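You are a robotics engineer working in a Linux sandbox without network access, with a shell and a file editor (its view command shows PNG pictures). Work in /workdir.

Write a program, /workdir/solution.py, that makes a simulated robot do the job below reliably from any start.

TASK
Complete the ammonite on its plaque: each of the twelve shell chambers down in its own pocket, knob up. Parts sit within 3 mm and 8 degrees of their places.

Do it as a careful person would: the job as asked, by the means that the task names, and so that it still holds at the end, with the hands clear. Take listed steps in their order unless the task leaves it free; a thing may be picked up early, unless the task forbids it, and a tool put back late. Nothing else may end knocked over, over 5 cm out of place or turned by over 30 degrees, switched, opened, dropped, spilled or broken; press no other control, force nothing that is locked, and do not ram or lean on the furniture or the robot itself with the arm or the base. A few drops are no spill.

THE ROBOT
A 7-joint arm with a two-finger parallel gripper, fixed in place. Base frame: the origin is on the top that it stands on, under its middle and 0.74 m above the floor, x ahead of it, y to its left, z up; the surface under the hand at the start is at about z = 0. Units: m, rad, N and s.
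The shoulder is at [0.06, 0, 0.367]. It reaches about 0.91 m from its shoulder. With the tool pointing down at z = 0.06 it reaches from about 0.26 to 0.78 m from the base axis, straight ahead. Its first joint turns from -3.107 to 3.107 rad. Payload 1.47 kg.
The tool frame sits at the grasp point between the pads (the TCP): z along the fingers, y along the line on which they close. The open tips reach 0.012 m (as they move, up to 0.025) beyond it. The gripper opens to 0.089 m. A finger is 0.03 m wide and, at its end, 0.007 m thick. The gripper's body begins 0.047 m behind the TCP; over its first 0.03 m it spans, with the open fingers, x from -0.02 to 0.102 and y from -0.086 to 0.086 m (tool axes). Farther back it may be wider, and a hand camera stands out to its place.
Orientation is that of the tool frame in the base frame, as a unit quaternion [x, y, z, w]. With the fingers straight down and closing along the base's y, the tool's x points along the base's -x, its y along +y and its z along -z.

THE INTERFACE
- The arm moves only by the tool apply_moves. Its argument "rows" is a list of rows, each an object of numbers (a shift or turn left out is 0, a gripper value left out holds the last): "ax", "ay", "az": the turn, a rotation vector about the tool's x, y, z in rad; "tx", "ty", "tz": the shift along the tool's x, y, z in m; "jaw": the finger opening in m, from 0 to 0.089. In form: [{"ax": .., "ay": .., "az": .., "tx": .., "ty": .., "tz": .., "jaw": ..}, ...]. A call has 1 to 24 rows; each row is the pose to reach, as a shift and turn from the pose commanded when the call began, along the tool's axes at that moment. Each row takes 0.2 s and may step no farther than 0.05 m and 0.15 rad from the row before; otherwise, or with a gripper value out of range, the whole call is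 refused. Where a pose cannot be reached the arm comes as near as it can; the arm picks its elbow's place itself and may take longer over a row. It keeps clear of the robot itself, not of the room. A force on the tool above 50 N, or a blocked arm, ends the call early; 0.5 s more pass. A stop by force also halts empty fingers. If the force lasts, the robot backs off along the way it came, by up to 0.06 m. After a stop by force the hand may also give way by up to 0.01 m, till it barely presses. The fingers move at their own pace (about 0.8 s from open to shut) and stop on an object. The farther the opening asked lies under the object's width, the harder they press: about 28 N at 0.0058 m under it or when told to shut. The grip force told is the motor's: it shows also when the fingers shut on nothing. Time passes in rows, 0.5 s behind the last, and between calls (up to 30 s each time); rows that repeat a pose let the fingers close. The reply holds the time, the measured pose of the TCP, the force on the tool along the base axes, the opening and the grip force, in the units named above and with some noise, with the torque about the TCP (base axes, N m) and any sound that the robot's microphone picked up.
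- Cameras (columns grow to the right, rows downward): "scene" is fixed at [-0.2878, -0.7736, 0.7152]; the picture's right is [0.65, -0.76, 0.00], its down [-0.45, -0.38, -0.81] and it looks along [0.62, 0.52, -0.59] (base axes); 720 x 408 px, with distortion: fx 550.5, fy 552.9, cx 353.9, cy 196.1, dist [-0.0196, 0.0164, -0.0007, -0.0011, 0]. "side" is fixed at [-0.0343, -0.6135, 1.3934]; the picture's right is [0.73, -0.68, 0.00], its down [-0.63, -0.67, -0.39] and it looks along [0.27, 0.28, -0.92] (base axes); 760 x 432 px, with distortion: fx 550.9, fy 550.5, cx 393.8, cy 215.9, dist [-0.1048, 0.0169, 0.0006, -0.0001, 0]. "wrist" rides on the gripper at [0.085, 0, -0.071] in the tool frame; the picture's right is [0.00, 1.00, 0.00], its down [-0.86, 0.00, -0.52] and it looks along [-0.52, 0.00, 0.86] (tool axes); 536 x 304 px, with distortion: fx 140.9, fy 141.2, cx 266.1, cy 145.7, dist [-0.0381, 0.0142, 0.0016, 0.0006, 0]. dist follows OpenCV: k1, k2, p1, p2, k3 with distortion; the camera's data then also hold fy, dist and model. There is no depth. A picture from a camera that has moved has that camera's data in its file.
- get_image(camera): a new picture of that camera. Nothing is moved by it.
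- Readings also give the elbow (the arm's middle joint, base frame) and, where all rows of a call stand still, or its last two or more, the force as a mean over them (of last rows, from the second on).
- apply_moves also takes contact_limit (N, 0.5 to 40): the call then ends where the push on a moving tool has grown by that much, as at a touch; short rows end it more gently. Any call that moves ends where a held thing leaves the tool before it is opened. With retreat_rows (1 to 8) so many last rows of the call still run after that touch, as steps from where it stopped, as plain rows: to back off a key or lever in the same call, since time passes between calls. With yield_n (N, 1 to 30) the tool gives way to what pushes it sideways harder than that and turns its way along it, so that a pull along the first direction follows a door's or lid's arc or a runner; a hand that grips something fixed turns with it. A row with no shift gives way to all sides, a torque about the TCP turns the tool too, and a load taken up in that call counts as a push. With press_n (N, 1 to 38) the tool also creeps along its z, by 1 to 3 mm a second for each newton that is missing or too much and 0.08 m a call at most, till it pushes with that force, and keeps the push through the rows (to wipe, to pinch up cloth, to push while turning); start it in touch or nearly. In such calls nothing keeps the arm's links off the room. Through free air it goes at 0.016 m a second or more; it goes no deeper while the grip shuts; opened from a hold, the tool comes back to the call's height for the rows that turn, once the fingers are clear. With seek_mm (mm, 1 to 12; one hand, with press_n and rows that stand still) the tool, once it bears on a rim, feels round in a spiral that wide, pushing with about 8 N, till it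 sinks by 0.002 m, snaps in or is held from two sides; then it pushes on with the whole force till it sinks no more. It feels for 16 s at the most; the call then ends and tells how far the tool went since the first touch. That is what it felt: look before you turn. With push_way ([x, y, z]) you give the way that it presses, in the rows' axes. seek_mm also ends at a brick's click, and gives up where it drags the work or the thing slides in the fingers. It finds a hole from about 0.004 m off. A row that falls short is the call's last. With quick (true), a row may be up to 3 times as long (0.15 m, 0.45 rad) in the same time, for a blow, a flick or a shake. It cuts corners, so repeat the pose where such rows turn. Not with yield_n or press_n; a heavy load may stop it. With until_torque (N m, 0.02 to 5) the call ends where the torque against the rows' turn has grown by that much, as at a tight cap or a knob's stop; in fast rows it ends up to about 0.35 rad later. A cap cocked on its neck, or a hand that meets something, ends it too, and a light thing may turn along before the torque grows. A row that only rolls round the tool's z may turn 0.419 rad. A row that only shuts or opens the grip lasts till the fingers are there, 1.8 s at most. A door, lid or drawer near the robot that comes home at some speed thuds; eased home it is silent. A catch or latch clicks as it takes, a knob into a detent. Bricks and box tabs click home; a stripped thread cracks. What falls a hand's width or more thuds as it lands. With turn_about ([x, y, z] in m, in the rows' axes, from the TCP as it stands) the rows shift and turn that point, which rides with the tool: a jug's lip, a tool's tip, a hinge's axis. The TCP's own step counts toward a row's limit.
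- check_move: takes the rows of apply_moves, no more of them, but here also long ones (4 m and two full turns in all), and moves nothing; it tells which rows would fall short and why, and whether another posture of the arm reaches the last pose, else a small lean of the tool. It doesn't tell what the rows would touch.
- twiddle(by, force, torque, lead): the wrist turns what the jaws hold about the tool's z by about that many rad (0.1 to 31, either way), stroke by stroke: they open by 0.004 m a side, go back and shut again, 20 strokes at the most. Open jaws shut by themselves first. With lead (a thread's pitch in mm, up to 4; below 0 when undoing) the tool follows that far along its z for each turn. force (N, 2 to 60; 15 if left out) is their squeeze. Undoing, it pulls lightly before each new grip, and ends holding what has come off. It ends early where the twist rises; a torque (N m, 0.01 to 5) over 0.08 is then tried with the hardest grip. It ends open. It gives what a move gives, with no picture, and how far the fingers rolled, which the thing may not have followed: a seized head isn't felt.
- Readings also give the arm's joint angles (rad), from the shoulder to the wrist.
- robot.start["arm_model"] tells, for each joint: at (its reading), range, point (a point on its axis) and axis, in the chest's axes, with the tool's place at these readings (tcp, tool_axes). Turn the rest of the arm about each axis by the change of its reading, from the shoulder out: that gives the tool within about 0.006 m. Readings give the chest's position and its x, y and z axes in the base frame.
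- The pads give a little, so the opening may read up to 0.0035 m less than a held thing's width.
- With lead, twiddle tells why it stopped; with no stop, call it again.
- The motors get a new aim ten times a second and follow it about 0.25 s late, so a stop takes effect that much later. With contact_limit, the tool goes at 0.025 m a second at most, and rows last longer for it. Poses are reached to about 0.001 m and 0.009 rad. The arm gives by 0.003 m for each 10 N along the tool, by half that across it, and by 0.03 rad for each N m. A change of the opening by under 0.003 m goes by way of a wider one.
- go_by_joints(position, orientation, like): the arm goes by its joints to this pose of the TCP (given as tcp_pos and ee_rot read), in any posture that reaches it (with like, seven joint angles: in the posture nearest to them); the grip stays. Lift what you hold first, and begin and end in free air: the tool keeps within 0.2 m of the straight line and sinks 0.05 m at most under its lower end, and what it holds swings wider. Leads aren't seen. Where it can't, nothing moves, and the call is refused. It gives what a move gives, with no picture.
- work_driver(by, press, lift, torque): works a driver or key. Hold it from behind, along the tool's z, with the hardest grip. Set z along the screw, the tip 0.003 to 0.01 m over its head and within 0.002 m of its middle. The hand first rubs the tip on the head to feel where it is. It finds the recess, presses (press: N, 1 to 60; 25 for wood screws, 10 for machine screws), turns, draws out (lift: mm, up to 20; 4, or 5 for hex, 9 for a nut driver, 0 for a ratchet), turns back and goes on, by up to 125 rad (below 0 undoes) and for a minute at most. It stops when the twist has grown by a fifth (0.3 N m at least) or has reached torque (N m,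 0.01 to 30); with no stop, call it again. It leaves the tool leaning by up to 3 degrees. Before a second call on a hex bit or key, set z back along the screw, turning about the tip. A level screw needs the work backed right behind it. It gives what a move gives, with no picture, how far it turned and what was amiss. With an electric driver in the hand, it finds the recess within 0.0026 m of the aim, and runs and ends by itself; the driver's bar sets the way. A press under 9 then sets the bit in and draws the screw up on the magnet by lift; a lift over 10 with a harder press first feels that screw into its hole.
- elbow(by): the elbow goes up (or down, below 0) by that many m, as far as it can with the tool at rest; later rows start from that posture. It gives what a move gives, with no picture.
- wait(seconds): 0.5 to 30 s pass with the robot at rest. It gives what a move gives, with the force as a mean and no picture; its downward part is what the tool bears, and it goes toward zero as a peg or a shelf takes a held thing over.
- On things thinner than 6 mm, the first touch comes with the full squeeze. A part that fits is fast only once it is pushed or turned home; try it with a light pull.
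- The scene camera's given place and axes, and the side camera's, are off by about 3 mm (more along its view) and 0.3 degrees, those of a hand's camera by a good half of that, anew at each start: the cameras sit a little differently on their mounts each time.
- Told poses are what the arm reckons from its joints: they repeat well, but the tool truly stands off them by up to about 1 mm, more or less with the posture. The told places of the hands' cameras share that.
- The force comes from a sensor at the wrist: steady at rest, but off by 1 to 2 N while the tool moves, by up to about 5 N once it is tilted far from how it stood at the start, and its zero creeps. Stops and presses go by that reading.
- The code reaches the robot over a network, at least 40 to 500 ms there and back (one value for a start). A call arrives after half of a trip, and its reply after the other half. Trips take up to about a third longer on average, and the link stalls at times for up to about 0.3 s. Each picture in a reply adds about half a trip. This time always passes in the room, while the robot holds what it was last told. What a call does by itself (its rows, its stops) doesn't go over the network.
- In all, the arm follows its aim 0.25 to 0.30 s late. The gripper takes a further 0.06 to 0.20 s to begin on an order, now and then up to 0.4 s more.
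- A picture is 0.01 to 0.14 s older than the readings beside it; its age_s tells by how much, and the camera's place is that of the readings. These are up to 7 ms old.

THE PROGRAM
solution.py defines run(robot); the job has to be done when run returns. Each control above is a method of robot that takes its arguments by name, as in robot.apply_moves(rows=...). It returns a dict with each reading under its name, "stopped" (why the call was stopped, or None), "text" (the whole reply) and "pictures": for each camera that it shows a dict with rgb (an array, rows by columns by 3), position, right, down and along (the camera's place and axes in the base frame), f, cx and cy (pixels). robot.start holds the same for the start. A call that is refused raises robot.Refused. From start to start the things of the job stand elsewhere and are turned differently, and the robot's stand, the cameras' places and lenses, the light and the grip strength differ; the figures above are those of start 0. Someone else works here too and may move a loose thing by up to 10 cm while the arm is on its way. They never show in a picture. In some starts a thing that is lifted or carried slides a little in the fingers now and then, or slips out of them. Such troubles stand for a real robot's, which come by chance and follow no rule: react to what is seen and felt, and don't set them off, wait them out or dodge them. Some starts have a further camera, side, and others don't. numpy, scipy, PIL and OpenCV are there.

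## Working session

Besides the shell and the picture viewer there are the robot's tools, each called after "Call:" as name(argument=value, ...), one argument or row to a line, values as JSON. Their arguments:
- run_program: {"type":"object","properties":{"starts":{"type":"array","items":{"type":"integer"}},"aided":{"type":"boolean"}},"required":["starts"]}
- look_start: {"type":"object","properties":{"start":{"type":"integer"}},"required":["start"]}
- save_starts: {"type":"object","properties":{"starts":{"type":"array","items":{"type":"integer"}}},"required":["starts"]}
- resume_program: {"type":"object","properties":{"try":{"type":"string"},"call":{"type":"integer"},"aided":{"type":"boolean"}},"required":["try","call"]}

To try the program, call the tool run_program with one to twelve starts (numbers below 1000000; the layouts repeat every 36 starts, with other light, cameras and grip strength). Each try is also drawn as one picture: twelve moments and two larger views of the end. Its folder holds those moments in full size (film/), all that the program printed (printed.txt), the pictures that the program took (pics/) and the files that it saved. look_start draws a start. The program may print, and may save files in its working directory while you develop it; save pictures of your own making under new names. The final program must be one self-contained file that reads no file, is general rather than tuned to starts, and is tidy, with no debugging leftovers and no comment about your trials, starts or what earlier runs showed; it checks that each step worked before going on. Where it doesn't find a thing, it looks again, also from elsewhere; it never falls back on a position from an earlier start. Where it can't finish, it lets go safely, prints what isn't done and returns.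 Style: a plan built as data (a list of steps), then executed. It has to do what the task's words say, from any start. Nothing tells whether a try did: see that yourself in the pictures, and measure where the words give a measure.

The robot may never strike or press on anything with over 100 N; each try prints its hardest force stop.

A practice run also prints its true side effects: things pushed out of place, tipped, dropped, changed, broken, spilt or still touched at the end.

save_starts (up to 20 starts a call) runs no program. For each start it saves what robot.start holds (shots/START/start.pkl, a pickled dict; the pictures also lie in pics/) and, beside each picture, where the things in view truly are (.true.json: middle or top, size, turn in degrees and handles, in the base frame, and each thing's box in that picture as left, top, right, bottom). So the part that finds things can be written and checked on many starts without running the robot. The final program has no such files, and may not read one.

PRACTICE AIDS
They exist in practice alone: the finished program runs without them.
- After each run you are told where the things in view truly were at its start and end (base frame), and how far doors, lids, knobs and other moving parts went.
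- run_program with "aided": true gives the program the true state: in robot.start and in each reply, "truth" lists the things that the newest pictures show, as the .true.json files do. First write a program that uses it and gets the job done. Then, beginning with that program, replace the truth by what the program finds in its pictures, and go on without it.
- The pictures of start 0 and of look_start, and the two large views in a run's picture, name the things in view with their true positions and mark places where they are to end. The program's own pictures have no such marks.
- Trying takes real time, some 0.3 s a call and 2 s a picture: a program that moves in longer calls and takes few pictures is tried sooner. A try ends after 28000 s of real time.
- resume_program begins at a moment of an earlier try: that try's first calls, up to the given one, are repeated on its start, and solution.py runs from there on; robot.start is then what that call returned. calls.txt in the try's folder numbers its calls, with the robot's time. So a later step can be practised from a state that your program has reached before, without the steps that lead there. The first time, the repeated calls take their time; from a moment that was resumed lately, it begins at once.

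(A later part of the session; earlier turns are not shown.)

```bash
cd /workdir; cat src/g_search.py src/h_grips.py
```

```text
# ---------------------------------------------------------------- telling which chamber lies how

SEARCH_CELL, SEARCH_HALF, SEARCH_SHIFT, BINS = 0.0015, 56, 16, 8
SEARCH_LEVELS = np.arange(0, 0.075, 0.003)
# Orange, cream, brown and yellow, each from glaring to rich, as log(red / green) and log(green / blue) against the pale.
PAINTS = np.array([[(1.15, 0.3), (1.6, 2.0)], [(-0.05, -0.3), (0.08, 0.3)], [(0.5, 0.05), (1.0, 0.75)], [(0.42, 1.1), (0.5, 2.4)]])


def paint_likeness(light, pale):
    """How like each of the four paints some light is, along a new first axis."""
    hue = -np.diff(np.log(np.maximum(light / pale * pale[1], 0) + DARK / 4), axis=-1) * [1, 0.4]
    likeness = []
    for start, end in PAINTS * [1, 0.4]:
        share = np.clip((hue - start) @ (end - start) / np.sum((end - start) ** 2), 0, 1)
        likeness.append(np.exp(-0.5 * np.sum((hue - start - share[..., None] * (end - start)) ** 2, axis=-1) / 0.17 ** 2))
    return np.float32(likeness)


def mark_known(view, room):
    """Marks where a view shows edges of the shell and of seated chambers, so that they don't pass for a loose one."""
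    view.known[:] = 0
    models = [(Shell(room.seated, 0.002), room.plaque)] + [(CHAMBERS[index], room.seat(index)) for index in room.seated]
    for edges in [find_edges(view, view.free(), model, pose, 2) for model, pose in models]:
        for pixel in view.project(edges.points[edges.agreement() > 0.4]):
            cv2.circle(view.known, np.round(8 * pixel).astype(int).tolist(), 10, 1, -1, shift=3)


def body_shares(chamber, pose, views, pale):
    """How much of a chamber's body shows its paint, and how much of it shows known edges that it ought to hide."""
    shares = []
    for view in views:
        points = chamber.core[~chamber.behind_knob(chamber.core, carry(inverse(pose), view.eye))]
        pixels = view.project(carry(pose, points))
        pixels = pixels[view.shows(pixels, view.free())]
        if len(pixels):
            paint = paint_likeness(view.sample(pixels[None], cv2.blur(view.light, (2, 2))), pale)[chamber.index % 4]
            shares.append([paint.mean(), view.shows(pixels, view.known).mean()])
    return np.mean(shares or [[0, 0]], axis=0)


def evidence(view, place, pale):
    """What a view bears out about a place, as [level, kind, row, column]: edges of each direction, then each paint."""
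    grid = floor_grid(pose_of(at_height(place, 0)), (SEARCH_HALF * SEARCH_CELL,) * 2, SEARCH_CELL, 0)
    free = view.free(3)
    volume = []
    for height in SEARCH_LEVELS:
        pixels = view.project(at_height(grid, height))
        light = view.sample(pixels)
        xx, yy, xy = view.slopes(light)
        across = np.arctan2(2 * xy, xx - yy) - 2 * np.pi * np.arange(BINS)[:, None, None] / BINS
        known = view.shows(pixels, view.known)
        support = np.r_[(xx + yy) / (xx + yy + 2.5 ** 2) * np.cos(across) * np.where(known, 0.3, 1),
                        np.where(known, -1, paint_likeness(cv2.blur(light, (3, 3)), pale))]
        support = np.where(view.shows(pixels, free), support, 0.15)
        volume.append([cv2.GaussianBlur(np.float32(layer), (0, 0), 0.7) for layer in support])
    return np.array(volume)


def attitudes(chamber, tilts):
    """Turns in which a chamber may lie: tilted by the given angles or, for None, fallen on a side."""
    if tilts is None:
        hull = ConvexHull(chamber.corners).equations[:, :3]
        ups = -hull[np.abs(hull[:, 2]) < 0.9]
        ups = ups[~np.triu(ups @ ups.T > np.cos(0.2), 1).any(0)]
    else:
        ways = [heading(np.linspace(0, 2 * np.pi, 1 + int(22 * np.sin(tilt)), endpoint=False)) for tilt in tilts]
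        ups = np.concatenate([np.cos(tilt) * UP + np.sin(tilt) * way for tilt, way in zip(tilts, ways)])
    leans = Rotation.from_rotvec(unit(np.cross(ups, UP)) * np.arccos(ups[:, 2:])).as_matrix()
    yaws = np.linspace(0, 2 * np.pi, int(max(chamber.radius, 0.022) * 2 * np.pi / 0.004), endpoint=False)
    return (Rotation.from_rotvec(yaws[:, None] * UP).as_matrix()[:, None] @ leans).reshape(-1, 3, 3)


def likely_poses(chamber, turns, floors, place, views, volumes):
    """The few poses near a place, on one of some floors, that the views bear out best, each with its merit."""
    centre = turns @ [0, 0, THICKNESS * 0.7]
    sunk = (chamber.corners @ turns[:, 2].T).min(0)
    poses = np.concatenate([stack_of(at_height(place - centre, 0) + (floor - sunk)[:, None] * UP, turns) for floor in floors])
    core = carry(poses, chamber.core[::4])
    side = 2 * SEARCH_SHIFT + 1
    totals, counts = np.zeros((len(poses), side, side), np.float32), np.zeros(len(poses))
    for view, volume in zip(views, volumes):
        points, tangents, seen = chamber.edges(np.einsum("nij,ni->nj", poses[:, :3, :3], view.eye - poses[:, :3, 3]))
        points, tangents = carry(poses, points), tangents @ poses[:, :3, :3].transpose(0, 2, 1)
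        across = np.cross(tangents, view.eye - points)
        kinds = np.round(np.arctan2(across[..., 1], across[..., 0]) * BINS / np.pi).astype(int) % BINS
        kinds = np.c_[kinds, np.full(core.shape[:2], BINS + chamber.index % 4)]
        points, seen = np.concatenate([points, core], axis=1), np.c_[seen, np.ones(core.shape[:2], bool)]
        levels = np.clip(np.round(points[..., 2] / SEARCH_LEVELS[1]), 0, len(SEARCH_LEVELS) - 1).astype(int)
        cells = np.round((points[..., :2] - place[:2]) / SEARCH_CELL).astype(int) + SEARCH_HALF - SEARCH_SHIFT
        cells = np.clip(cells, 0, 2 * (SEARCH_HALF - SEARCH_SHIFT))
        windows = np.lib.stride_tricks.sliding_window_view(volume, (side, side), axis=(2, 3))
        for number, mask in enumerate(seen):
            totals[number] += windows[levels[number, mask], kinds[number, mask], *cells[number, mask].T[::-1]].sum(0)
        counts += seen.sum(1)
    best = totals.reshape(len(poses), -1).argmax(1)
    merits = totals.max((1, 2)) / (counts + 20)
    poses[:, :2, 3] += (np.c_[best % side, best // side] - SEARCH_SHIFT) * SEARCH_CELL
    chosen = []
    for number in np.argsort(-merits)[:200]:
        if len(chosen) < 6 and all(np.linalg.norm(difference(poses[number], other)[3:]) > 0.4 for _, other in chosen):
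            chosen.append((merits[number], poses[number]))
    return chosen


@dataclass
class Sighting:
    merit: float
    index: int
    fit: Fit


def rest_gap(room, index, pose):
    """How far a chamber hovers over its support; on the shell, with its pockets and knobs, there is no telling."""
    return 0.0 if room.from_shell(pose[:3, 3]) < CHAMBERS[index].radius else room.headroom(carry(pose, CHAMBERS[index].skin)).min()


def sighting(room, index, pose, views, reaches=(4, 3, 3, 2, 2, 1.5, 1.5)):
    """Fits a chamber to some views from a rough pose and rates the match."""
    fit = fit_pose(CHAMBERS[index], pose, views, [0.004] * 3 + [0.2] * 3, reaches)
    paint, shining_through = body_shares(CHAMBERS[index], fit.pose, views, room.pale)
    afloat = max(abs(rest_gap(room, index, fit.pose)) - 0.003, 0)
    return Sighting(fit.score * (0.6 + 0.4 * min(paint / 0.6, 1)) * (1 - shining_through) - min(20 * afloat, 0.15), index, fit)


def beyond_doubt(found):
    """Whether the best of some sightings is good and well ahead of all that would be handled differently."""
    if not found:
        return False
    best = found[0]
    axes = slice(0, 3) if tilt_of(best.fit.pose) < 0.1 else slice(2, 3)
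    rivals = [one.merit for one in found if one.index != best.index
              or np.abs(one.fit.pose - best.fit.pose)[:3, axes].max() > 0.25
              or np.linalg.norm((one.fit.pose - best.fit.pose)[:3, 3]) > 0.005]
    return best.merit > max(rivals + [0.45]) + 0.1


def resting(room, index, pose):
    """A fitted pose, corrected so that the chamber rests on what lies under it; and whether it lies flat."""
    ground = room.ground(pose[:3, 3])
    if tilt_of(pose) < 0.1 and abs(pose[2, 3] - ground) < 0.004 and ground < SLATE_TOP:
        middle = carry(pose, [0, 0, THICKNESS])
        return pose_of(at_height(middle, ground), yaw_of(pose) * UP), True
    return raised(pose, np.clip(-rest_gap(room, index, pose), -0.001, 0.002)), False


def recognise(room, views, place, indices):
    """Sightings of some chambers at a place, the best first."""
    for view in views:
        mark_known(view, room)
    volumes = [evidence(view, place, room.pale) for view in views]
    near = slice(SEARCH_HALF - 24, SEARCH_HALF + 25)
    paints = np.mean([volume[4:14:3, BINS:, near, near] for volume in volumes], axis=0)
    paints = [max(cv2.blur(layer, (5, 5)).max() for layer in layers) for layers in paints.swapaxes(0, 1)]
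    floors = np.unique(room.ground(place + 0.03 * heading(np.arange(8) * np.pi / 4)))
    floors = np.r_[floors, POCKET_FLOOR + 0.002, RIM_TOP + 0.005] if RIM_TOP in floors else floors
    found = []
    for tilts in ((0,), (0.23, 0.48), None):
        guesses = [(merit, index, pose) for index in indices if paints[index % 4] > 0.4 for merit, pose in
                   likely_poses(CHAMBERS[index], attitudes(CHAMBERS[index], tilts), floors, place, views, volumes)]
        found += [sighting(room, index, pose, views) for _, index, pose in sorted(guesses, key=lambda guess: -guess[0])[:10]]
        found.sort(key=lambda one: -one.merit)
        if beyond_doubt(found) and found[0].merit > 0.7:
            break
    return found


# ---------------------------------------------------------------- choosing how to hold a chamber

READY, LOOSENED = 0.03, 0.018                 # openings on the way to a knob and after letting it go
TIP = tip_reach(2 * KNOB_RADIUS)
KNOB_MIDDLE = np.array([0, 0, (THICKNESS + KNOB_TOP) / 2])
SLANTS = np.radians([0, 15, -15, 30, -30, 45, 60, *range(75, 116, 5), *range(-115, -74, 5)])
STEEPEST = 1.08                               # the most that the hand can lean near the table


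def tool_turns(spins, slants):
    """Turns of a tool that points down, spun about the vertical and slanted so that the camera's side rises."""
    return (Rotation.from_rotvec(np.outer(spins, UP)).as_matrix() @ POINTING_DOWN
            @ Rotation.from_rotvec(np.outer(slants, [0, 1, 0])).as_matrix())


def slant_of(held):
    return np.arctan2(held[..., 0, 2], -held[..., 2, 2])


def load_of(chamber, held):
    """A held chamber as balls in the tool's frame."""
    return np.c_[carry(held, chamber.corners), np.zeros(len(chamber.corners))]


def backed_off(room, tools, balls):
    """A stack of tool poses, drawn back along the fingers till some balls clear all things."""
    lowest = (carry(tools, balls[:, :3])[..., 2] - balls[:, 3]).min(1)
    distance = np.maximum(room.top + 0.004 - lowest, 0.03) / -tools[:, 2, 2]
    return stack_of(tools[:, :3, 3] - distance[:, None] * tools[:, :3, 2], tools[:, :3, :3])


def knob_grips(room, index):
    """The ways to take a loose chamber by its knob: a stack of its poses in the tool's frame, and the cost of each."""
    chamber, pose = CHAMBERS[index], room.loose[index]
    options = np.array(list(itertools.product(np.radians(np.arange(0, 360, 10)), SLANTS, np.arange(-8, 9) * 0.002)))
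    options = options[(pose[:3, :3] @ tool_turns(*options.T[:2]))[:, 2, 2] < -0.62]
    spins, slants, offsets = options.T
    turns = tool_turns(spins, slants)

    # The fingers go in till they nearly touch the chamber's face or the ground.
    extent = chamber.outline @ heading(spins)[:, :2].T
    face = np.linspace(extent.min(0), extent.max(0), 60).T[..., None] * heading(spins)[:, None]
    face = (face + THICKNESS * UP - KNOB_MIDDLE) @ turns
    under = np.abs(face[..., 0] + offsets[:, None]) < FINGER_HALF_WIDTH + 0.002
    depths = np.where(under, TIP + 0.002 - face[..., 2], TIP - 0.012).max(1)
    tools = pose @ stack_of(KNOB_MIDDLE - np.einsum("nij,nj->ni", turns, np.c_[offsets, 0 * depths, depths]), turns)
    lack = np.maximum(0.002 - room.headroom(carry(tools, hand_balls(READY)[:, :3])).min(1), 0)
    tools[:, :3, 3] += (lack / tools[:, 2, 2])[:, None] * tools[:, :3, 2]

    helds = inverse(tools) @ pose
    axis = carry(helds, np.outer(np.arange(THICKNESS, KNOB_TOP, 0.001), UP))
    length = 0.001 * ((np.abs(axis[..., 0]) < FINGER_HALF_WIDTH - 0.0015) & (axis[..., 2] < TIP - 0.0015)).sum(1)
    good = (length > 0.0055) & within_reach(tools)
    tools, helds, length, offsets, slants = (part[good] for part in (tools, helds, length, offsets, slants))
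    if not len(tools):
        return helds, length
    hovers = backed_off(room, tools, hand_balls(READY))
    gap = np.min([room.clearance(poses, hand_balls(READY), but=index) for poses in (tools, (tools + hovers) / 2, hovers)], axis=0)
    lean = np.arccos(np.clip(-tools[:, 2, 2], -1, 1))
    costs = (150 * np.maximum(0.014 - length, 0) + 1.5 * lean + 0.5 * np.abs(np.sin(slants)) * (np.abs(slants) < 1)
             + 40 * np.abs(offsets - 0.008) * (slants == 0) + 3 * (slants < -1) + awkwardness(tools, gap))
    good = (gap > 0.0005) & within_reach(hovers)
    return helds[good], costs[good]


def awkwardness(tools, gaps):
    """A cost for tool poses with little room about them or with a joint near its end."""
    return 150 * np.maximum(0.006 - gaps, 0) + np.maximum(np.abs(polar(tools)[:, 5] - np.pi) - 2.2, 0) + 0.5 * cramping(tools) ** 2


def pocket_costs(room, index, helds):
    """What each way to hold a chamber costs at its pocket; infinite where it won't do."""
    tools = room.seat(index) @ inverse(helds)
    gaps = room.clearance(tools, hand_balls(LOOSENED), but=index)
    good = (gaps > 0.001) & within_reach(tools) & within_reach(raised(tools, 0.04)) & (np.abs(slant_of(helds)) < 0.3)
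    rims = carry(helds, at_height(CHAMBERS[index].rim, THICKNESS))
    shown = ((rims[..., 0] > FINGER_HALF_WIDTH) | (np.abs(rims[..., 1]) > 0.016)).mean(1)
    return np.where(good, awkwardness(tools, gaps) + 2 * (1 - shown), np.inf)


def resting_places(room, index, held):
    """Tool poses that set a held chamber down on a free part of the board, as upright as can be; the handiest first."""
    chamber, slant = CHAMBERS[index], slant_of(held)
    spots = carry(room.board, at_height(list(itertools.product((-0.32, -0.26, -0.2, 0.2, 0.26, 0.32), np.linspace(-0.09, 0.11, 5))), 0))
    room_about = np.min([np.minimum(box_distance(carry(inverse(room.plaque), spots), *SLATE) - chamber.radius + 0.02, 0.05)] + [
        np.linalg.norm((spots - pose[:3, 3])[:, :2], axis=1) - CHAMBERS[other].radius - chamber.radius
        for other, pose in room.loose.items() if other != index], axis=0)
    spot, spin = np.array(list(itertools.product(np.flatnonzero(room_about > 0.008), range(0, 360, 15)))).reshape(-1, 2).T
    lean = min(slant, STEEPEST) if slant > -1 else slant + tilt_of(room.loose[index])
    tools = stack_of(spots[spot], tool_turns(np.radians(spin), np.full(len(spot), lean)))
    corners = carry(tools @ held, chamber.corners)
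    tools[:, :2, 3] -= corners[..., :2].mean(1) - spots[spot, :2]
    tools[:, 2, 3] += BOARD_TOP - corners[..., 2].min(1)
    gaps = room.clearance(tools, hand_balls(READY), but=index)
    radius = np.linalg.norm(spots[spot] - FIRST_AXIS, axis=1)
    good = (gaps > 0.0005) & within_reach(tools) & within_reach(raised(tools, 0.05)) & (radius > 0.26)
    costs = awkwardness(tools, gaps) + 30 * (0.05 - room_about[spot]) + 3 * np.abs(radius - 0.42) + np.abs(polar(tools)[:, 3])
    return tools[good][np.argsort(costs[good])]


def varied(poses, count):
    """The numbers of up to count poses of a stack, in its order, leaving out those much like an earlier one."""
    numbers = []
    for number, pose in enumerate(poses):
        unlike = np.abs(poses[numbers] - pose).reshape(-1, 16).max(1, initial=0) > 0.22
        unlike |= np.linalg.norm(poses[numbers, :3, 3] - pose[:3, 3], axis=-1) > 0.08
        if unlike.all():
            numbers.append(number)
        if len(numbers) == count:
            break
    return numbers


def centred(held):
    """A chamber's pose in the tool's frame, once the pads have brought its knob between them."""
    axis = held[:3, 2]
    turn = pose_of(turn=np.cross(axis, unit(axis * [1, 0, 1])))[:3, :3] @ held[:3, :3]
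    return pose_of(carry(held, KNOB_MIDDLE) * [1, 0, 1] - turn @ KNOB_MIDDLE, turn)
```

```bash
cd /workdir; cat src/i_job.py; cat dev/mk.sh dev/rec.py dev/x_aided.py dev/data.py
```

```text
# ---------------------------------------------------------------- the job

STATIONS = ((-0.11, 0.13), (-0.33, 0.13), (-0.33, -0.14), (-0.11, -0.17), (0.11, -0.17), (0.33, -0.15), (0.33, 0.13), (0.11, 0.13))
TOUCH = 4.0                                   # newtons at which a careful move ends
ATTEMPTS = 10
# Heights over the pocket's floor on the way in, closest where the chamber meets the rim.
WAY_IN = np.r_[np.linspace(0.0105, 0.006, 7), np.linspace(0.0047, -0.003, 7)]
# Shifts along x and y and turns, in steps of a pocket's play, with which a chamber is offered to its pocket.
OFFERS = (((0, 0, 0), (1, 0, 0), (-1, 0, 0), (0, 1, 0), (0, -1, 0)),
          ((0, 0, 0), (0, 0, 1), (0, 0, -1), (1, 1, 0), (-1, -1, 0), (1, -1, 0), (-1, 1, 0)))


def trace(*words): pass


class Job:
    def __init__(self, robot):
        self.robot, self.arm, self.room = robot, Arm(robot), None
        self.surveys = []       # (target, view) of each wide look so far
        self.hand = None        # (index, pose in the tool's frame) of the chamber taken last

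    # ------------------------------------------------------------ finding things

    def find_plaque(self):
        arm = self.arm
        views = [arm.view_of(picture) if camera == "wrist" else View(picture)
                 for camera, picture in self.robot.start["pictures"].items()]
        for _ in range(4):
            likeness, plaque = max(map(spot_plaque, views), key=lambda match: match[0])
            if likeness > 0.4:
                self.room = Room(plaque)
                return self.measure_plaque()
            arm.line(nudged(arm.tool, np.r_[np.zeros(5), np.sign(np.pi - arm.stance()[5]) * 2.0]))
            views = [arm.look("scene"), arm.look()]
        raise Trouble("the plaque is not in sight")

    def measure_plaque(self):
        arm, room, views = self.arm, self.room, []
        for _ in range(7):
            view = arm.look_at(room, at_height(room.plaque[:3, 3], RIM_TOP), 0.15, (0.085,), views[-2:])
            if view is None:
                break
            views.append(view)
            if len(views) >= 3:
                likeness, rough = spot_plaque(view)
                plaque, mount, score = calibrate(rough if likeness > 0.4 else room.plaque, views[-3:], room.seated)
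                trace('plaque', likeness, score, plaque[:3, 3] * 1000, difference(mount, CAMERA_IN_TOOL) * 1000)
                if score > 0.65:
                    room.plaque, arm.mount, room.pale = plaque, mount, pale_colour(plaque, views[-3:])
                    if np.linalg.norm(plaque[:3, 3] - room.board[:3, 3]) < 0.025:
                        room.board = plaque
                    return
        raise Trouble("the plaque's pockets do not show clearly")

    def inspect(self, place):
        """Looks closely at a place, from more sides while in doubt; notes what lies there and returns its index."""
        room, views, found = self.room, [], []
        for ahead in (0.025, 0.07, 0.04, 0.02, 0.07):
            view = self.arm.look_at(room, at_height(place, SIGHT_HEIGHT + room.ground(place) / 2), 0.132, (ahead,), views)
            views += [view] if view else []
            if view and len(views) > 1:
                found = recognise(room, views[-4:], place, set(range(COUNT)) - room.seated)
                trace(' inspect', place[:2], len(views), [(one.index, round(one.merit, 2), round(np.degrees(tilt_of(one.fit.pose)))) for one in found[:3]])
                if not found or found[0].merit < 0.25 + 0.04 * len(views) or beyond_doubt(found):
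                    break
        best = max(found, key=lambda one: one.merit - 0.08 * (one.index in room.loose), default=None)
        if best is None or best.merit < 0.45:
            return None
        room.loose[best.index] = resting(room, best.index, best.fit.pose)[0]
        trace(' found', best.index, room.loose[best.index][:3, 3] * 1000, round(np.degrees(yaw_of(best.fit.pose))), round(np.degrees(tilt_of(best.fit.pose))))
        return best.index

    def survey(self, targets):
        """Wide views of some targets, each from a side that was not used for it lately."""
        first = len(self.surveys)
        for target in targets:
            earlier = [view for other, view in self.surveys if np.allclose(other, target)][-2:]
            view = self.arm.look_at(self.room, target, 0.22, (0.07,), earlier)
            self.surveys += [(target, view)] if view else []
        return [view for _, view in self.surveys[first:]]

    def visit(self, places, wanted):
        """Inspects places, the likeliest first, till some chambers are all known; says whether they are."""
        room, places, misses = self.room, list(places), 0
        while places and misses < 6 and not wanted <= set(room.loose):
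            likeliest = places[:max(len(wanted - set(room.loose)) - 3, 1)]
            place = places.pop(int(np.argmin([np.linalg.norm(place - self.arm.tool[:3, 3]) for place in likeliest])))
            if all(np.linalg.norm((place - pose[:3, 3])[:2]) > CHAMBERS[index].radius + 0.005 for index, pose in room.loose.items()):
                misses += self.inspect(place) is None
        return wanted <= set(room.loose)

    def search_about(self, wanted, middle):
        """Looks for some chambers within a hand's length of a place, on the shell too."""
        room, views = self.room, self.survey([at_height(middle, SIGHT_HEIGHT)] * 3)
        if not views:
            return False
        places = [place for place in spot_things(views, room) if np.linalg.norm((place - middle)[:2]) < 0.17]
        grid = floor_grid(pose_of(middle), (0.12, 0.12), 0.04, 0).reshape(-1, 3)
        found = [one for place in grid if room.over_shell(place) for one in recognise(room, views, place, wanted - set(room.loose))[:1]]
        found.sort(key=lambda one: -one.merit)
        trace(' about', np.array(places)[:4, :2].tolist() if places else None, [(round(one.merit, 2), one.fit.pose[:2, 3]) for one in found[:3]])
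        plain = [one.fit.pose[:3, 3] for one in found[:2] if one.merit > 0.55]
        return self.visit(plain + places + [one.fit.pose[:3, 3] for one in found[len(plain):3]], wanted)

    def search_table(self, wanted):
        """Looks for some chambers all over the table and the shell, from ever new sides."""
        room = self.room
        for _ in range(2):
            views = self.survey(carry(room.board, at_height(STATIONS, SIGHT_HEIGHT)))
            if views and self.visit(spot_things(views, room), wanted) or self.search_about(wanted, room.plaque[:3, 3]):
                return
        raise Trouble(f"chambers {sorted(index + 1 for index in wanted - set(room.loose))} are not to be found")

    def find_chambers(self):
        self.search_table(set(range(COUNT)))

    def find_again(self, index, near):
        self.room.loose.pop(index, None)
        if self.inspect(at_height(near, SIGHT_HEIGHT)) != index and not self.search_about({index}, near):
            self.search_table({index})

    def shows_seated(self, index, view):
        """Whether a view shows a chamber's knob standing where it does when the chamber is down in its pocket."""
        seat = self.room.seat(index)
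        fit = fit_pose(Knob(index), seat, [view], [0.001, 0.001, 0.0005, 0.001, 0.001, 0.001], (3, 2, 1.5, 1.5))
        trace(' knob', index, fit.scores, fit.counts, difference(fit.pose, seat)[:3] * 1000)
        return fit.counts[0] >= 8 and fit.score > 0.55 and np.linalg.norm(difference(fit.pose, seat)[:3]) < 0.002

    def confirm_seated(self, index, views):
        """Checks a chamber's seat in some views and, failing those, from up to three other sides."""
        if any(self.shows_seated(index, view) for view in views):
            return True
        views = []
        for ahead in (0.035, 0.02, 0.05):
            view = self.arm.look_at(self.room, at_height(self.room.seat(index)[:3, 3], RIM_TOP), 0.13, (ahead,), views)
            views += [view] if view else []
            if view and self.shows_seated(index, view):
                return True
        return False

    # ------------------------------------------------------------ handling a chamber

    def approach(self, index, tried):
        """Brings the open hand over a loose chamber: its planned pose in the hand, and whether that suits its pocket."""
        arm, room, pose = self.arm, self.room, self.room.loose[index]
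        arm.unwind(room)
        helds, costs = knob_grips(room, index)
        costs = costs + 0.1 * np.abs(polar(pose @ inverse(helds))[:, 5] - arm.stance()[5])
        costs = costs + sum(0.7 * np.exp(-np.square(helds - held).sum((1, 2))) for held in tried)
        at_pocket = pocket_costs(room, index, helds) if resting(room, index, pose)[1] else np.full(len(helds), np.inf)
        order = np.argsort(costs + np.minimum(at_pocket, 8))
        for number in order[varied(helds[order], 40)]:
            grip = pose @ inverse(helds[number])
            if at_pocket[number] < np.inf or len(resting_places(room, index, helds[number])):
                if arm.travel(room, backed_off(room, grip[None], hand_balls(READY))[0], READY, then=[grip]):
                    trace('GRIP', index, 'slant %.0f' % np.degrees(slant_of(helds[number])), helds[number][:3, 3] * 1000, 'cost %.2f %.2f' % (costs[number], at_pocket[number]), arm.stance())
                    return helds[number], at_pocket[number] < np.inf
        raise Trouble("the hand cannot get at its knob")

    def take(self, index, held):
        """From just over a chamber, makes sure that it is still there, grips its knob and lifts it; says whether."""
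        arm, room, chamber = self.arm, self.room, CHAMBERS[index]
        pose, flat = resting(room, index, room.loose[index])
        view = arm.look()
        doubt = [0.003, 0.003, 0.0002, 0.003, 0.003, 0.15] if flat else [0.001] * 3 + [0.03] * 3
        fit = fit_pose(chamber, pose, [view], doubt, (4, 3, 2, 2, 1.5, 1.5))
        paint = paint_share(chamber, fit.pose, [view], room.pale)
        trace(' before grip', fit.scores, fit.counts, round(paint, 2), difference(fit.pose, pose) * 1000)
        if fit.score < (0.22 if paint > 0.5 else 0.4) or np.linalg.norm(difference(fit.pose, pose)[:3]) > 0.005:
            return False
        hover, grip = arm.tool, fit.pose @ inverse(held)
        arm.line(grip @ pose_of([0, 0, -0.012]), step=0.005, then=[grip @ pose_of([0, 0, z]) for z in (-0.008, -0.005, -0.002, 0)],
                 contact_limit=TOUCH)
        if np.linalg.norm(difference(grip, arm.tool)[:3]) < 0.004:
            arm.set_jaw(0)
            trace(' gripped', arm.jaw, arm.reading['grip_force'], arm.reading['wrist_force'], difference(arm.tool, grip) * 1000)
            if KNOB_RADIUS < arm.jaw < 3 * KNOB_RADIUS:
                self.hand, arm.carrying = (index, centred(inverse(arm.tool) @ fit.pose)), True
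                arm.line(backed_off(room, arm.tool[None], self.load)[0], step=0.012)
                return True
            arm.set_jaw(READY)
        arm.line(hover)
        return False

    @property
    def load(self):
        return load_of(CHAMBERS[self.hand[0]], self.hand[1])

    def let_go(self, jaw):
        self.arm.set_jaw(jaw)
        self.arm.rise(self.room.top + 0.012)

    def put_aside(self):
        """Sets the held chamber down on the board, upright if the grip allows, or else where it came from."""
        arm, room, (index, held) = self.arm, self.room, self.hand
        places = resting_places(room, index, held)
        for tool in [*places[varied(places, 30)], room.loose[index] @ inverse(held)]:
            if arm.travel(room, raised(tool, room.top + 0.005 - carry(tool, self.load[:, :3])[:, 2].min()), load=self.load, then=[tool]):
                trace(' aside', arm.stance())
                arm.line(raised(tool, 0.012), step=0.005, then=[raised(tool, z) for z in np.linspace(0.011, -0.005, 13)], contact_limit=TOUCH)
                trace(' down', difference(arm.tool, tool) * 1000, arm.reading['wrist_force'])
                if difference(arm.tool, tool)[2] < 0.0095:
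                    room.loose[index] = arm.tool @ held
                    return self.let_go(READY)
                arm.rise(room.top + 0.005, self.load)
        raise Trouble("there is no place to put it down")

    def check_grip(self, view):
        """Measures anew how the chamber sits in the fingers; it may have slid."""
        (index, held), views = self.hand, [view.from_tool()]
        chamber = CHAMBERS[index]
        fit = fit_pose(chamber, held, views, [0.0006, 0.0004, 0.0003, 0.005, 0.01, 0.05], (3, 2, 2, 1.5, 1.5, 1.5))
        trace(' in hand', fit.scores, fit.counts, difference(fit.pose, held) * 1000)
        if fit.score < 0.6:
            pivot = pose_of(carry(held, KNOB_MIDDLE))
            slides = itertools.product((-0.004, 0, 0.004), (0, 0.004), (-0.2, 0, 0.2), (-0.2, 0, 0.2))
            guesses = [nudged(pivot, np.array([x, 0, z, 0, pitch, 0])) @ inverse(pivot) @ held @ pose_of(turn=spin * UP)
                       for x, z, pitch, spin in slides]
            slid = max((fit_pose(chamber, guess, views, [0.002, 0.0004, 0.001, 0.01, 0.06, 0.1], (3, 2, 1.5, 1.5))
                        for guess in guesses), key=lambda other: other.score)
            trace(' slid?', slid.scores, difference(slid.pose, held) * 1000)
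            fit = slid if slid.score > fit.score + 0.15 else fit
        self.hand = (index, fit.pose)

    def find_pocket(self, view):
        """The held chamber's seat as one view shows it; None if the plaque is not where it was."""
        room, mask = self.room, view.free().copy()
        for index, pose in [(self.hand[0], view.tool @ self.hand[1])] + [(index, room.seat(index)) for index in room.seated]:
            cv2.fillConvexPoly(mask, cv2.convexHull(view.project(carry(pose, CHAMBERS[index].corners)).astype(np.int32)), 0)
        fit = fit_pose(Shell(room.seated), room.plaque, [view], [0.002, 0.002, 0.001, 0.003, 0.003, 0.005],
                       (4, 3, 2, 1.5, 1.5), [cv2.erode(mask, disc(3))])
        seat = fit.pose @ CHAMBERS[self.hand[0]].seat
        trace(' pocket', fit.scores, fit.counts, difference(seat, room.seat(self.hand[0])) * 1000)
        return seat if fit.score > 0.35 else None

    def insert(self):
        """Carries the held chamber to its pocket and feels it in; says whether it got down to the pocket's floor."""
        arm, room, index = self.arm, self.room, self.hand[0]
        for offers in OFFERS:
            tool = room.seat(index) @ inverse(self.hand[1])
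            if not arm.travel(room, raised(tool, room.top + 0.004 - POCKET_FLOOR), load=self.load, then=[tool]):
                return False
            view = arm.look()
            self.check_grip(view)
            seat = self.find_pocket(view)
            if seat is None or pocket_costs(room, index, self.hand[1][None])[0] == np.inf:
                return False
            for x, y, turn in offers:
                shift = 0.0007 * np.r_[x * tool[:3, 0] + y * tool[:3, 1], 0, 0, turn / CHAMBERS[index].radius]
                aim = nudged(seat, shift) @ inverse(self.hand[1])
                arm.line(raised(aim, WAY_IN[0] + 0.001), step=0.005, then=[raised(aim, z) for z in WAY_IN], contact_limit=TOUCH)
                trace(' probe', (x, y, turn), difference(arm.tool, aim) * 1000, arm.reading['wrist_force'])
                if difference(arm.tool, aim)[2] < 0.002:
                    return True
            arm.rise(room.top + 0.004, self.load)
        return False

    def carry_home(self, index, tried):
        """One attempt to bring a loose chamber nearer to its seat; returns where it should be afterwards."""
        arm, room = self.arm, self.room
        held, direct = self.approach(index, tried)
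        tried.append(held)
        try:
            if not self.take(index, held):
                return room.loose[index]
            if direct and self.insert():
                self.let_go(LOOSENED)
                return room.seat(index)
            self.put_aside()
        except Slipped:
            trace('SLIPPED', arm.tool[:3, 3] * 1000)
            pose = arm.tool @ self.hand[1]
            arm.rise(room.top + 0.03)
            return pose
        if direct:
            self.measure_plaque()
        return room.loose[index]

    def set_chamber(self, index):
        arm, room, tried = self.arm, self.room, []
        while index not in room.seated:
            if len(tried) == ATTEMPTS:
                raise Trouble("it would not go in")
            if index not in room.loose:
                self.search_table({index})
            pose = self.carry_home(index, tried)
            room.loose.pop(index)
            at_seat = lambda pose: np.linalg.norm(difference(pose, room.seat(index))[:3]) < 0.003
            if not (at_seat(pose) and self.confirm_seated(index, [arm.look()])):
                self.find_again(index, pose[:3, 3])
                if not (at_seat(room.loose[index]) and self.confirm_seated(index, [])):
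                    continue
            room.loose.pop(index, None)
            room.seated.add(index)

    def check_shell(self):
        """Looks the shell over; a chamber that is not in its seat counts as loose again."""
        room, views = self.room, []
        for _ in range(2):
            view = self.arm.look_at(room, at_height(room.plaque[:3, 3], RIM_TOP), 0.16, (0.04,), views)
            views += [view] if view else []
        for index in sorted(room.seated):
            if not self.confirm_seated(index, views):
                room.seated.remove(index)
                self.find_again(index, room.seat(index)[:3, 3])

    def finish_up(self):
        """Goes back to the chambers that are still loose."""
        for index in sorted(set(range(COUNT)) - self.room.seated):
            self.attempt(f"set chamber {index + 1} after all", Job.set_chamber, index)

    def stand_back(self):
        radius, bearing, _, _, _, twist = self.arm.stance()
        self.arm.rise(self.room.top + 0.012)
        self.arm.stand_off(self.room, [radius, bearing, 0.22, 0, 0, twist])

    def free_hand(self):
        """Puts a held chamber aside or, failing that, down where the hand is."""
        arm = self.arm
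        with contextlib.suppress(Trouble, self.robot.Refused):
            self.put_aside()
        with contextlib.suppress(Trouble, self.robot.Refused):
            if arm.carrying:
                arm.line(raised(arm.tool, -arm.tool[2, 3]), step=0.003, contact_limit=TOUCH)
                self.room.loose.pop(self.hand[0], None)
                self.let_go(READY)

    def attempt(self, name, step, *arguments):
        """Does one step; if it fails, says why and leaves the hand empty."""
        try:
            step(self, *arguments)
        except (Trouble, self.robot.Refused) as trouble:
            print(f"Could not {name}: {trouble}.")
            if self.arm.carrying:
                self.free_hand()


PLAN = [
    ("find the plaque", Job.find_plaque),
    ("find the chambers", Job.find_chambers),
    *[(f"set chamber {index + 1}", Job.set_chamber, index) for index in range(COUNT)],
    ("check the shell", Job.check_shell),
    ("finish up", Job.finish_up),
    ("stand back", Job.stand_back),
]


def run(robot):
    job = Job(robot)
    for step in PLAN:
        job.attempt(*step)
        if job.room is None:
            break
    missing = [index + 1 for index in range(COUNT) if job.room is None or index not in job.room.seated]
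    print(f"Not done: chambers {missing} are not in their pockets." if missing else "All twelve chambers are in their pockets.")
#!/bin/bash
# builds dev/core.py from src; with an argument, appends that file and writes solution.py
cd /workdir; cat src/*.py > dev/core.py
if [ -n "$1" ]; then if [ "$1" = final ]; then cp dev/core.py solution.py; else cat dev/core.py "$@" > solution.py; fi; fi


import pickle as _pickle, traceback as _tb, time as _time
np.set_printoptions(linewidth=200, suppress=True, precision=2)
class _Rec:
    def __init__(s, r):
        s._r = r; s.start = r.start; s.Refused = r.Refused; s.log = [('start', {}, r.start)]; s.truth = r.start.get('truth')
    def __getattr__(s, name):
        def call(**kw):
            try: out = getattr(s._r, name)(**kw)
            except s.Refused as e:
                s.log.append((name, kw, str(e))); print('REFUSED', name, e); raise
            s.log.append((name, kw, out))
            if out.get('truth'): s.truth = out['truth']
            if name == 'check_move' and 'every row is in reach' not in out['text']: trace('  check:', out['text'][:150].replace('\n', ' '))
            if name != 'check_move' and out.get('stopped') and 'as much as was asked' not in out['stopped']: trace('  STOPPED:', out['stopped'], out['wrist_force'], out['gripper_width'])
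            return out
        return call
_run = run
_T = []
def trace(*w): _T.append('[%d] ' % (len(_R.log) - 1) + ' '.join(map(str, w)).replace('np.float64', ''))
def run(robot):
    global _R
    _R = r = _Rec(robot); t = _time.process_time()
    try: _run(r)
    except Exception: print(_tb.format_exc())
    finally:
        trace('calls', len(r.log), 'cpu %.0f' % (_time.process_time() - t))
        open('trace.txt', 'w').write('\n'.join(_T) + '\n')
        _pickle.dump(r.log, open('log.pkl', 'wb'))


_SIZES = None
def _true_pieces(robot):
    import sys
    out = {}
    for t in robot.truth or []:
        if t['name'] == 'shell chamber':
            sizes = [c.outline.max(0) - c.outline.min(0) for c in CHAMBERS]
            k = int(np.argmin([np.linalg.norm(s - t['size'][:2]) for s in sizes]))
            c = CHAMBERS[k]; mid = (c.outline.max(0) + c.outline.min(0)) / 2
            out[k] = pose_of(t['centre'], np.radians(t['yaw']) * UP) @ pose_of([-mid[0], -mid[1], -KNOB_TOP / 2])
    return out

ONLY = range(COUNT)
def run(robot):
    job = Job(robot)
    known = _true_pieces(robot)
    job.find_plaque()
    job.room.loose = {k: resting(job.room, k, p)[0] for k, p in known.items()}
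    trace('known', sorted(known))
    for index in ONLY:
        job.set_chamber(index)
from core import *
import pickle,time
from lib1 import SIZES
np.set_printoptions(linewidth=220,suppress=True,precision=2)
RUNS={0:'004_start0',3:'005_start3',20:'005_start20',28:'005_start28'}
def log(s): return pickle.load(open(f'../runs/{RUNS[s]}/log.pkl','rb'))
def wview(e,mount=CAMERA_IN_TOOL):
    R=camera_pose(e['pic'])[:3,:3]@CAMERA_IN_TOOL[:3,:3].T
    return View(e['pic'],pose_of(e['read']['tcp_pos'],R),e['read']['gripper_width'],mount)
def tplaque(L):
    for e in L:
        for t in e['truth'] or []:
            if t['name']=='ammonite plaque': return pose_of([*t['centre'][:2],0],np.radians(t['yaw'])*UP)
def tpieces(truth): return {SIZES.index(tuple(t['size'][:2])):t for t in truth if t['name']=='shell chamber'}
def tpose(k,t):
    c=CHAMBERS[k]; mid=(c.outline.max(0)+c.outline.min(0))/2
    P=pose_of(t['centre'],np.radians(t['yaw'])*UP)
    return P@pose_of([-mid[0],-mid[1],-KNOB_TOP/2])
import cv as _cv
def overlay(view,model,pose,size=70,zoom=4,found=None,gamma=0.45,centre=None):
    c=view.project((pose[:3,3]+0.012*pose[:3,2]) if centre is None else centre)
    x0,y0=np.round(c-size/2).astype(int)
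    M=np.array([[zoom,0,-zoom*x0+(zoom-1)/2],[0,zoom,-zoom*y0+(zoom-1)/2]],float)
    im=cv2.warpAffine(view.light,M,(size*zoom,size*zoom),flags=cv2.INTER_CUBIC)
    im=(255*np.clip(im/max(np.percentile(im,99.5),0.05),0,1)**gamma).astype('uint8').copy()
    if model is not None:
        p,_,ok=model.edges(carry(inverse(pose),[view.eye])); p=p[ok]; uv=view.project(carry(pose,p))
        for u in uv@M[:,:2].T+M[:,2]: cv2.circle(im,tuple(np.round(u).astype(int).tolist()),1,(0,255,0),-1)
    return im
def label(im,t):
    cv2.putText(im,t,(2,12),0,0.45,(0,0,0),3);cv2.putText(im,t,(2,12),0,0.45,(255,255,255),1); return im
def sheet(name,ims,n): _cv.save(name,_cv.tile(ims,n))
def setup(s):
    L=log(s); T=tplaque(L); V=[wview(e) for e in L if e['tag']=='plaque']
    p,m,sc=calibrate(T,V); return L,p,m
def rlog(name): return pickle.load(open(f'../runs/{name}/log.pkl','rb'))
def rpose(r): return pose_of(r['tcp_pos'],Rotation.from_quat(r['ee_rot']).as_matrix())
SETS=[3,4,7,8,10,19,23,25,28,31]
def dset(s): return pickle.load(open(f'/tmp/set{s}.pkl','rb'))
def show(light,g=0.45): return (255*np.clip(light/np.percentile(light,99),0,1)**g).astype('uint8')
def rviews(L,mount=CAMERA_IN_TOOL):
    """hand views of a recorded run by call number"""
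    out={};last=L[0][2]
    for i,(n,kw,r) in enumerate(L):
        if isinstance(r,str): continue
        if 'tcp_pos' in r: last=r
        if n=='get_image' and kw['camera']=='wrist':
            p=r['pictures']['wrist']
            out[i]=View(p,pose_of(last['tcp_pos'],camera_pose(p)[:3,:3]@CAMERA_IN_TOOL[:3,:3].T),last['gripper_width'],mount)
    return out
def rtruth(L,i):
    out={}
    for n,kw,r in L[:i+1]:
        if not isinstance(r,str) and r.get('truth'): out.update(tpieces(r['truth']))
    return out
def rroom(L):
    V=rviews(L); vs=list(V.values())[:3]
    p,m,sc=calibrate(spot_plaque(vs[-1])[1],vs); room=Room(p); room.pale=pale_colour(p,vs)
    return room,m,rviews(L,m)
def fk(m,q):
    T=np.eye(4)
    for a,p,ax,qq in zip(m['at'],m['point'],m['axis'],q):
        T=T@pose_of(p)@pose_of(turn=np.array(ax)*(qq-a))@pose_of(-np.array(p))
    return pose_of([0,0,0.3669])@T@pose_of(m['tcp'],np.array(m['tool_axes']).T)
```

```bash
cd /workdir/dev; cat t_sh.py t_drop.py t_drop2.py mkdrop.py t_rec.py; ls -la sets; ls ../runs; cat tr.sh ev.sh
```

```text
import sys,glob
from data import *
def load(f):
    d=pickle.load(open(f,'rb')); room=Room(d['plaque']); room.pale=d['pale']; room.seated=set(d['seated'])
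    return room,[View(p,t,j,d['mount']) for p,t,j in d['pics']],d
def known_edges(view,room):
    out=[]
    for model,pose in [(Shell(room.seated),room.plaque)]+[(CHAMBERS[i],room.seat(i)) for i in room.seated]:
        out.append(find_edges(view,view.free(),model,pose,2))
    return out
def explained(view,E):
    mask=np.zeros(view.light.shape[:2],np.uint8)
    for e in E:
        if not len(e.points): continue
        for px in view.project(e.points[e.agreement(1.2)>0.35]): cv2.circle(mask,tuple(np.round(px*8).astype(int).tolist()),20,1,-1,shift=3)
    return mask
def cornerness(view,mask,K=4,SG=3):
    level=cv2.GaussianBlur(np.log(view.light+2*DARK),(0,0),0.6)@COLOUR_AXES
    dy,dx=np.gradient(level-cv2.GaussianBlur(level,(0,0),3),axis=(0,1))
    xx,yy,xy=(dx*dx).sum(-1),(dy*dy).sum(-1),(dx*dy).sum(-1)
    w=view.free(4)*(1-mask)/(xx+yy+(K*view.grain(level[...,0]))**2)
    xx,yy,xy=(cv2.GaussianBlur(np.float32(a*w),(0,0),SG) for a in (xx,yy,xy))
    return np.float32(xx+yy-np.hypot(xx-yy,2*xy))
if __name__=='__main__':
  ims=[]
  for f in ('39_562','46_1222','61_138','64_950','39_150'):
    room,views,d=load(f'sets/drop_{f}.pkl'); views=[v for v in views if v.eye[2]>0.2][-3:]
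    grid=floor_grid(room.plaque,(0.17,0.17),0.00125,0.036)
    C=[];M=[];N=[]
    for v in views:
        E=known_edges(v,room); mask=explained(v,E); px=v.project(grid)
        C.append(v.sample(px,cornerness(v,mask)))
        miss=np.zeros(grid.shape[:2],np.float32);cnt=miss.copy()
        for e in E:
            if not len(e.points): continue
            c=np.round(carry(inverse(room.plaque),e.points)[:,:2]/0.00125).astype(int)+136
            np.add.at(miss,(c[:,1],c[:,0]),1-e.agreement(1.2)); np.add.at(cnt,(c[:,1],c[:,0]),1)
        M.append(cv2.GaussianBlur(miss,(0,0),6)/(cv2.GaussianBlur(cnt,(0,0),6)+0.005))
    g=lambda a:np.repeat(np.uint8(np.clip(a,0,1)*255)[...,None],3,2)
    a=show(v.sample(px)); b=a.copy(); b[v.sample(px,mask)>0]=(0,255,0)
    row=[a,b,g(np.mean(C,0)/0.4),g(np.min(M,0)/0.8)]
    if d['k'] is not None:
        p=carry(inverse(room.plaque),d['truth'][d['k']]['centre'])[:2]/0.00125+136
        for im in row: cv2.circle(im,tuple(p.astype(int).tolist()),26,(255,0,0),1)
    ims+=row
  sheet('sh.png',ims,4)
import sys,glob
from data import *
from t_sh import load
for f in sys.argv[1:]:
    room,views,d=load(f'sets/drop_{f}.pkl'); k=d['k'] if d['k'] is not None else 1
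    wide=[v for v in views if v.eye[2]>0.2][:3]
    true=np.array(d['truth'][k]['centre']) if d['k'] is not None else np.zeros(3)
    grid=[p for p in floor_grid(room.plaque,(0.12,0.12),0.04,0).reshape(-1,3) if room.from_shell(p)<0.02 and np.mean([v.shows(v.project(p[None]),v.free())[0] for v in wide])>0.6]
    t=time.time(); R=[]
    for p in grid:
        F=recognise(room,wide,p,{k})
        if F: R.append((F[0].merit,np.linalg.norm((carry(F[0].fit.pose,[0,0,0.014])-true)[:2])*1000,np.degrees(tilt_of(F[0].fit.pose))))
    R.sort(reverse=True); print(f,k,'tilt',d['truth'].get(k,{}).get('tilt'),len(grid),'%.0fs'%(time.time()-t),' '.join('%.2f@%.0f/%.0f'%r for r in R[:7]),flush=True)
import sys,glob
from data import *
from t_sh import load
ims=[]
for f in sys.argv[2:]:
    room,views,d=load(f'sets/drop_{f}.pkl'); k=d['k'] if d['k'] is not None else 1
    wide=[v for v in views if v.eye[2]>0.2][:3]
    true=np.array(d['truth'][k]['centre']) if d['k'] is not None else np.zeros(3)
    grid=[p for p in floor_grid(room.plaque,(0.12,0.12),0.04,0).reshape(-1,3) if room.from_shell(p)<0.02]
    R=sorted([F[0] for p in grid for F in [recognise(room,wide,p,{k})] if F],key=lambda o:-o.merit)
    e=lambda o:np.linalg.norm((carry(o.fit.pose,[0,0,0.014])-true)[:2])
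    for o in [o for o in R if e(o)>0.02][:1]+[o for o in R if e(o)<0.01][:1]:
        for v in wide: ims.append(label(overlay(v,CHAMBERS[k],o.fit.pose,size=50,zoom=4),'%s k%d %.2f %s'%(f,k,o.merit,'T' if e(o)<0.01 else 'F')))
pickle.dump(ims,open('/tmp/d%s.pkl'%sys.argv[1],'wb'))
import sys,re
from data import *
# after each slip (or given call): the following hand views until the next grip, with the true state
def seated_at(L,i,plaque):
    return {k for k,t in rtruth(L,i).items() if np.linalg.norm(tpose(k,t)[:3,3]-(plaque@CHAMBERS[k].seat)[:3,3])<0.003 and t['tilt']<3}
for s,extra in (('39',[150]),('40',[]),('46',[]),('59',[]),('61',[]),('64',[]),('54',[160])):
    L=rlog('011_start'+s); room,m,V=rroom(L); ev=[]
    for l in open(f'../runs/011_start{s}/trace.txt'):
        n=int(l[1:l.index(']')]); w=l.split(']',1)[1].split()
        if w and w[0] in('GRIP','SLIPPED'): ev.append((n,w[0],w[1]))
    for j,(n,kind,_) in list(enumerate(ev))+[(None,(n,'SLIPPED',0)) for n in extra]:
        if kind!='SLIPPED': continue
        end=min([e[0] for e in ev if e[0]>n and e[1]=='GRIP']+[n+70])
        ids=[i for i in V if n<i<=end]
        k=int(ev[j-1][2]) if j is not None else None
        tr=rtruth(L,ids[-1])
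        pickle.dump(dict(plaque=room.plaque,pale=room.pale,mount=m,k=k,pics=[(L[i][2]['pictures']['wrist'],V[i].tool,V[i].jaw) for i in ids],truth=tr,seated=seated_at(L,ids[-1],room.plaque),slip=rpose(L[n][2]) if k is not None else None),open(f'sets/drop_{s}_{n}.pkl','wb'))
        print(s,n,k,len(ids),[int(V[i].eye[2]*1000) for i in ids],tr.get(k,{}).get('centre'),tr.get(k,{}).get('tilt'))
    del L,V
from data import *
import sys
rng=np.random.default_rng(0)
for s in map(int,sys.argv[1:]):
    d=dset(s); ims=[]; room=Room(d['plaque']); room.pale=pale_colour(d['plaque'],d['pviews']); line=''; T=time.time()
    for k,E in sorted(d['close'].items()):
        V=[v for v,t in E]; t=E[-1][1] or d['truth'][k]; t0=time.time()
        if len(V)<2 or (E[0][1] or t)['centre']!=t['centre']: continue
        place=at_height(t['centre'],0.018)+np.r_[rng.normal(0,0.006,2),0]
        F=recognise(room,V,place,range(12)); i,f=F[0].index,F[0].fit
        c=CHAMBERS[i]; mid=carry(f.pose,[*(c.outline.max(0)+c.outline.min(0))/2,0.0145]); e=(mid-t['centre'])*1000
        ey=np.degrees(wrap(np.arctan2(f.pose[1,0],f.pose[0,0])-np.radians(t['yaw'])))
        ok=i==k and np.linalg.norm(e)<3.5 and abs(np.degrees(tilt_of(f.pose))-t['tilt'])<7 and abs(ey)<8
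        other=max([x.merit for x in F if x.index!=i or np.linalg.norm(difference(x.fit.pose,f.pose)[3:])>0.3]+[0])
        if ok and t['tilt']<60: line+=' %.2f/%.2f'%(F[0].merit,other)
        else: print(s,k,'ok ' if ok else 'BAD %d'%i,'tilt %d/%.0f yaw %.0f'%(t['tilt'],np.degrees(tilt_of(f.pose)),ey),e.round(1),'%.2f vs %.2f'%(F[0].merit,other),'%.1fs'%(time.time()-t0),flush=True)
        if not ok or F[0].merit<0.6: ims+=[label(overlay(v,c,f.pose,size=80,zoom=3,centre=np.array(t['centre'])),f'{s}:{k}>{i} {sc:.2f}') for v,sc in zip(V,f.scores)]
    print(s,line,'%.0fs'%(time.time()-T))
    pickle.dump(ims,open(f'/tmp/ims{s}.pkl','wb'))
total 333052
drwxr-xr-x 2 agent agent      4096 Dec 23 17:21 .
drwxr-xr-x 4 agent agent      4096 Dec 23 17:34 ..
-rw-r--r-- 1 agent agent   7344513 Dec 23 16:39 drop_39_150.pkl
-rw-r--r-- 1 agent agent   4897326 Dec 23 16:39 drop_39_562.pkl
-rw-r--r-- 1 agent agent   6365743 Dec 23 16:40 drop_40_307.pkl
-rw-r--r-- 1 agent agent   4897322 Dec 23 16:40 drop_46_1222.pkl
-rw-r--r-- 1 agent agent   9302573 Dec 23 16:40 drop_46_2074.pkl
-rw-r--r-- 1 agent agent   9792044 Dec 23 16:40 drop_46_2401.pkl
-rw-r--r-- 1 agent agent   4897318 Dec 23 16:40 drop_46_404.pkl
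-rw-r--r-- 1 agent agent   3918216 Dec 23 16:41 drop_54_160.pkl
-rw-r--r-- 1 agent agent   5386809 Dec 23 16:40 drop_59_656.pkl
-rw-r--r-- 1 agent agent   5876278 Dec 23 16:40 drop_59_702.pkl
-rw-r--r-- 1 agent agent   6855202 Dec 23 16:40 drop_61_138.pkl
-rw-r--r-- 1 agent agent    981358 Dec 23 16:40 drop_61_312.pkl
-rw-r--r-- 1 agent agent   4897326 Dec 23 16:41 drop_64_322.pkl
-rw-r--r-- 1 agent agent   7834158 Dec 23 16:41 drop_64_950.pkl
-rw-r--r-- 1 agent agent 127342671 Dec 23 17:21 hold.pkl
-rw-r--r-- 1 agent agent   5386615 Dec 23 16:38 surv_007_start10.pkl
-rw-r--r-- 1 agent agent   5386615 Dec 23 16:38 surv_007_start19.pkl
-rw-r--r-- 1 agent agent   5386615 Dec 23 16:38 surv_007_start23.pkl
-rw-r--r-- 1 agent agent   4897144 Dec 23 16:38 surv_007_start25.pkl
-rw-r--r-- 1 agent agent   5386615 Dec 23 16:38 surv_007_start28.pkl
-rw-r--r-- 1 agent agent   5386615 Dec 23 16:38 surv_007_start3.pkl
-rw-r--r-- 1 agent agent   5386615 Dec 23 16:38 surv_007_start31.pkl
-rw-r--r-- 1 agent agent   4897144 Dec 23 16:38 surv_007_start4.pkl
-rw-r--r-- 1 agent agent   5386615 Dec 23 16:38 surv_007_start7.pkl
-rw-r--r-- 1 agent agent   5386615 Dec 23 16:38 surv_007_start8.pkl
-rw-r--r-- 1 agent agent   7747008 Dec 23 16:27 surv_011_start39.pkl
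-rw-r--r-- 1 agent agent   7747418 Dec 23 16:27 surv_011_start40.pkl
-rw-r--r-- 1 agent agent   7746999 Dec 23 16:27 surv_011_start43.pkl
-rw-r--r-- 1 agent agent   7746713 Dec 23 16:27 surv_011_start44.pkl
-rw-r--r-- 1 agent agent   7747006 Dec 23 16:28 surv_011_start46.pkl
-rw-r--r-- 1 agent agent   7747002 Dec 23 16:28 surv_011_start54.pkl
-rw-r--r-- 1 agent agent   7747002 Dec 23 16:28 surv_011_start55.pkl
-rw-r--r-- 1 agent agent   7746999 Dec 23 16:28 surv_011_start59.pkl
-rw-r--r-- 1 agent agent   7746694 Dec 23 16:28 surv_011_start61.pkl
-rw-r--r-- 1 agent agent   7747416 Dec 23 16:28 surv_011_start64.pkl
003_start0
004_start0
005_start20
005_start28
005_start3
005_start5
006_start4
007_start10
007_start19
007_start23
007_start25
007_start28
007_start3
007_start31
007_start7
007_start8
008_start18
008_start25
009_start0
010_start0
011_start39
011_start40
011_start43
011_start44
011_start46
011_start54
011_start55
011_start59
011_start61
011_start64
#!/bin/bash
# condensed trace: tr.sh run from to
awk -v a=${2:-0} -v b=${3:-99999} '{n=substr($1,2,length($1)-2)+0; if(n>=a&&n<=b) print}' /workdir/runs/$1/trace.txt | grep -v "check:" | sed 's/  */ /g; s/\[ /[/g; s/ \]/]/g; s/(\([0-9.-]*\))/\1/g' | cut -c1-${W:-130}
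#!/bin/bash
# events only
W=${W:-110} /workdir/dev/tr.sh $1 ${2:-0} ${3:-99999} | grep -E "found|SLIP|GRIP|STOPPED|about|aside|slid" 
```

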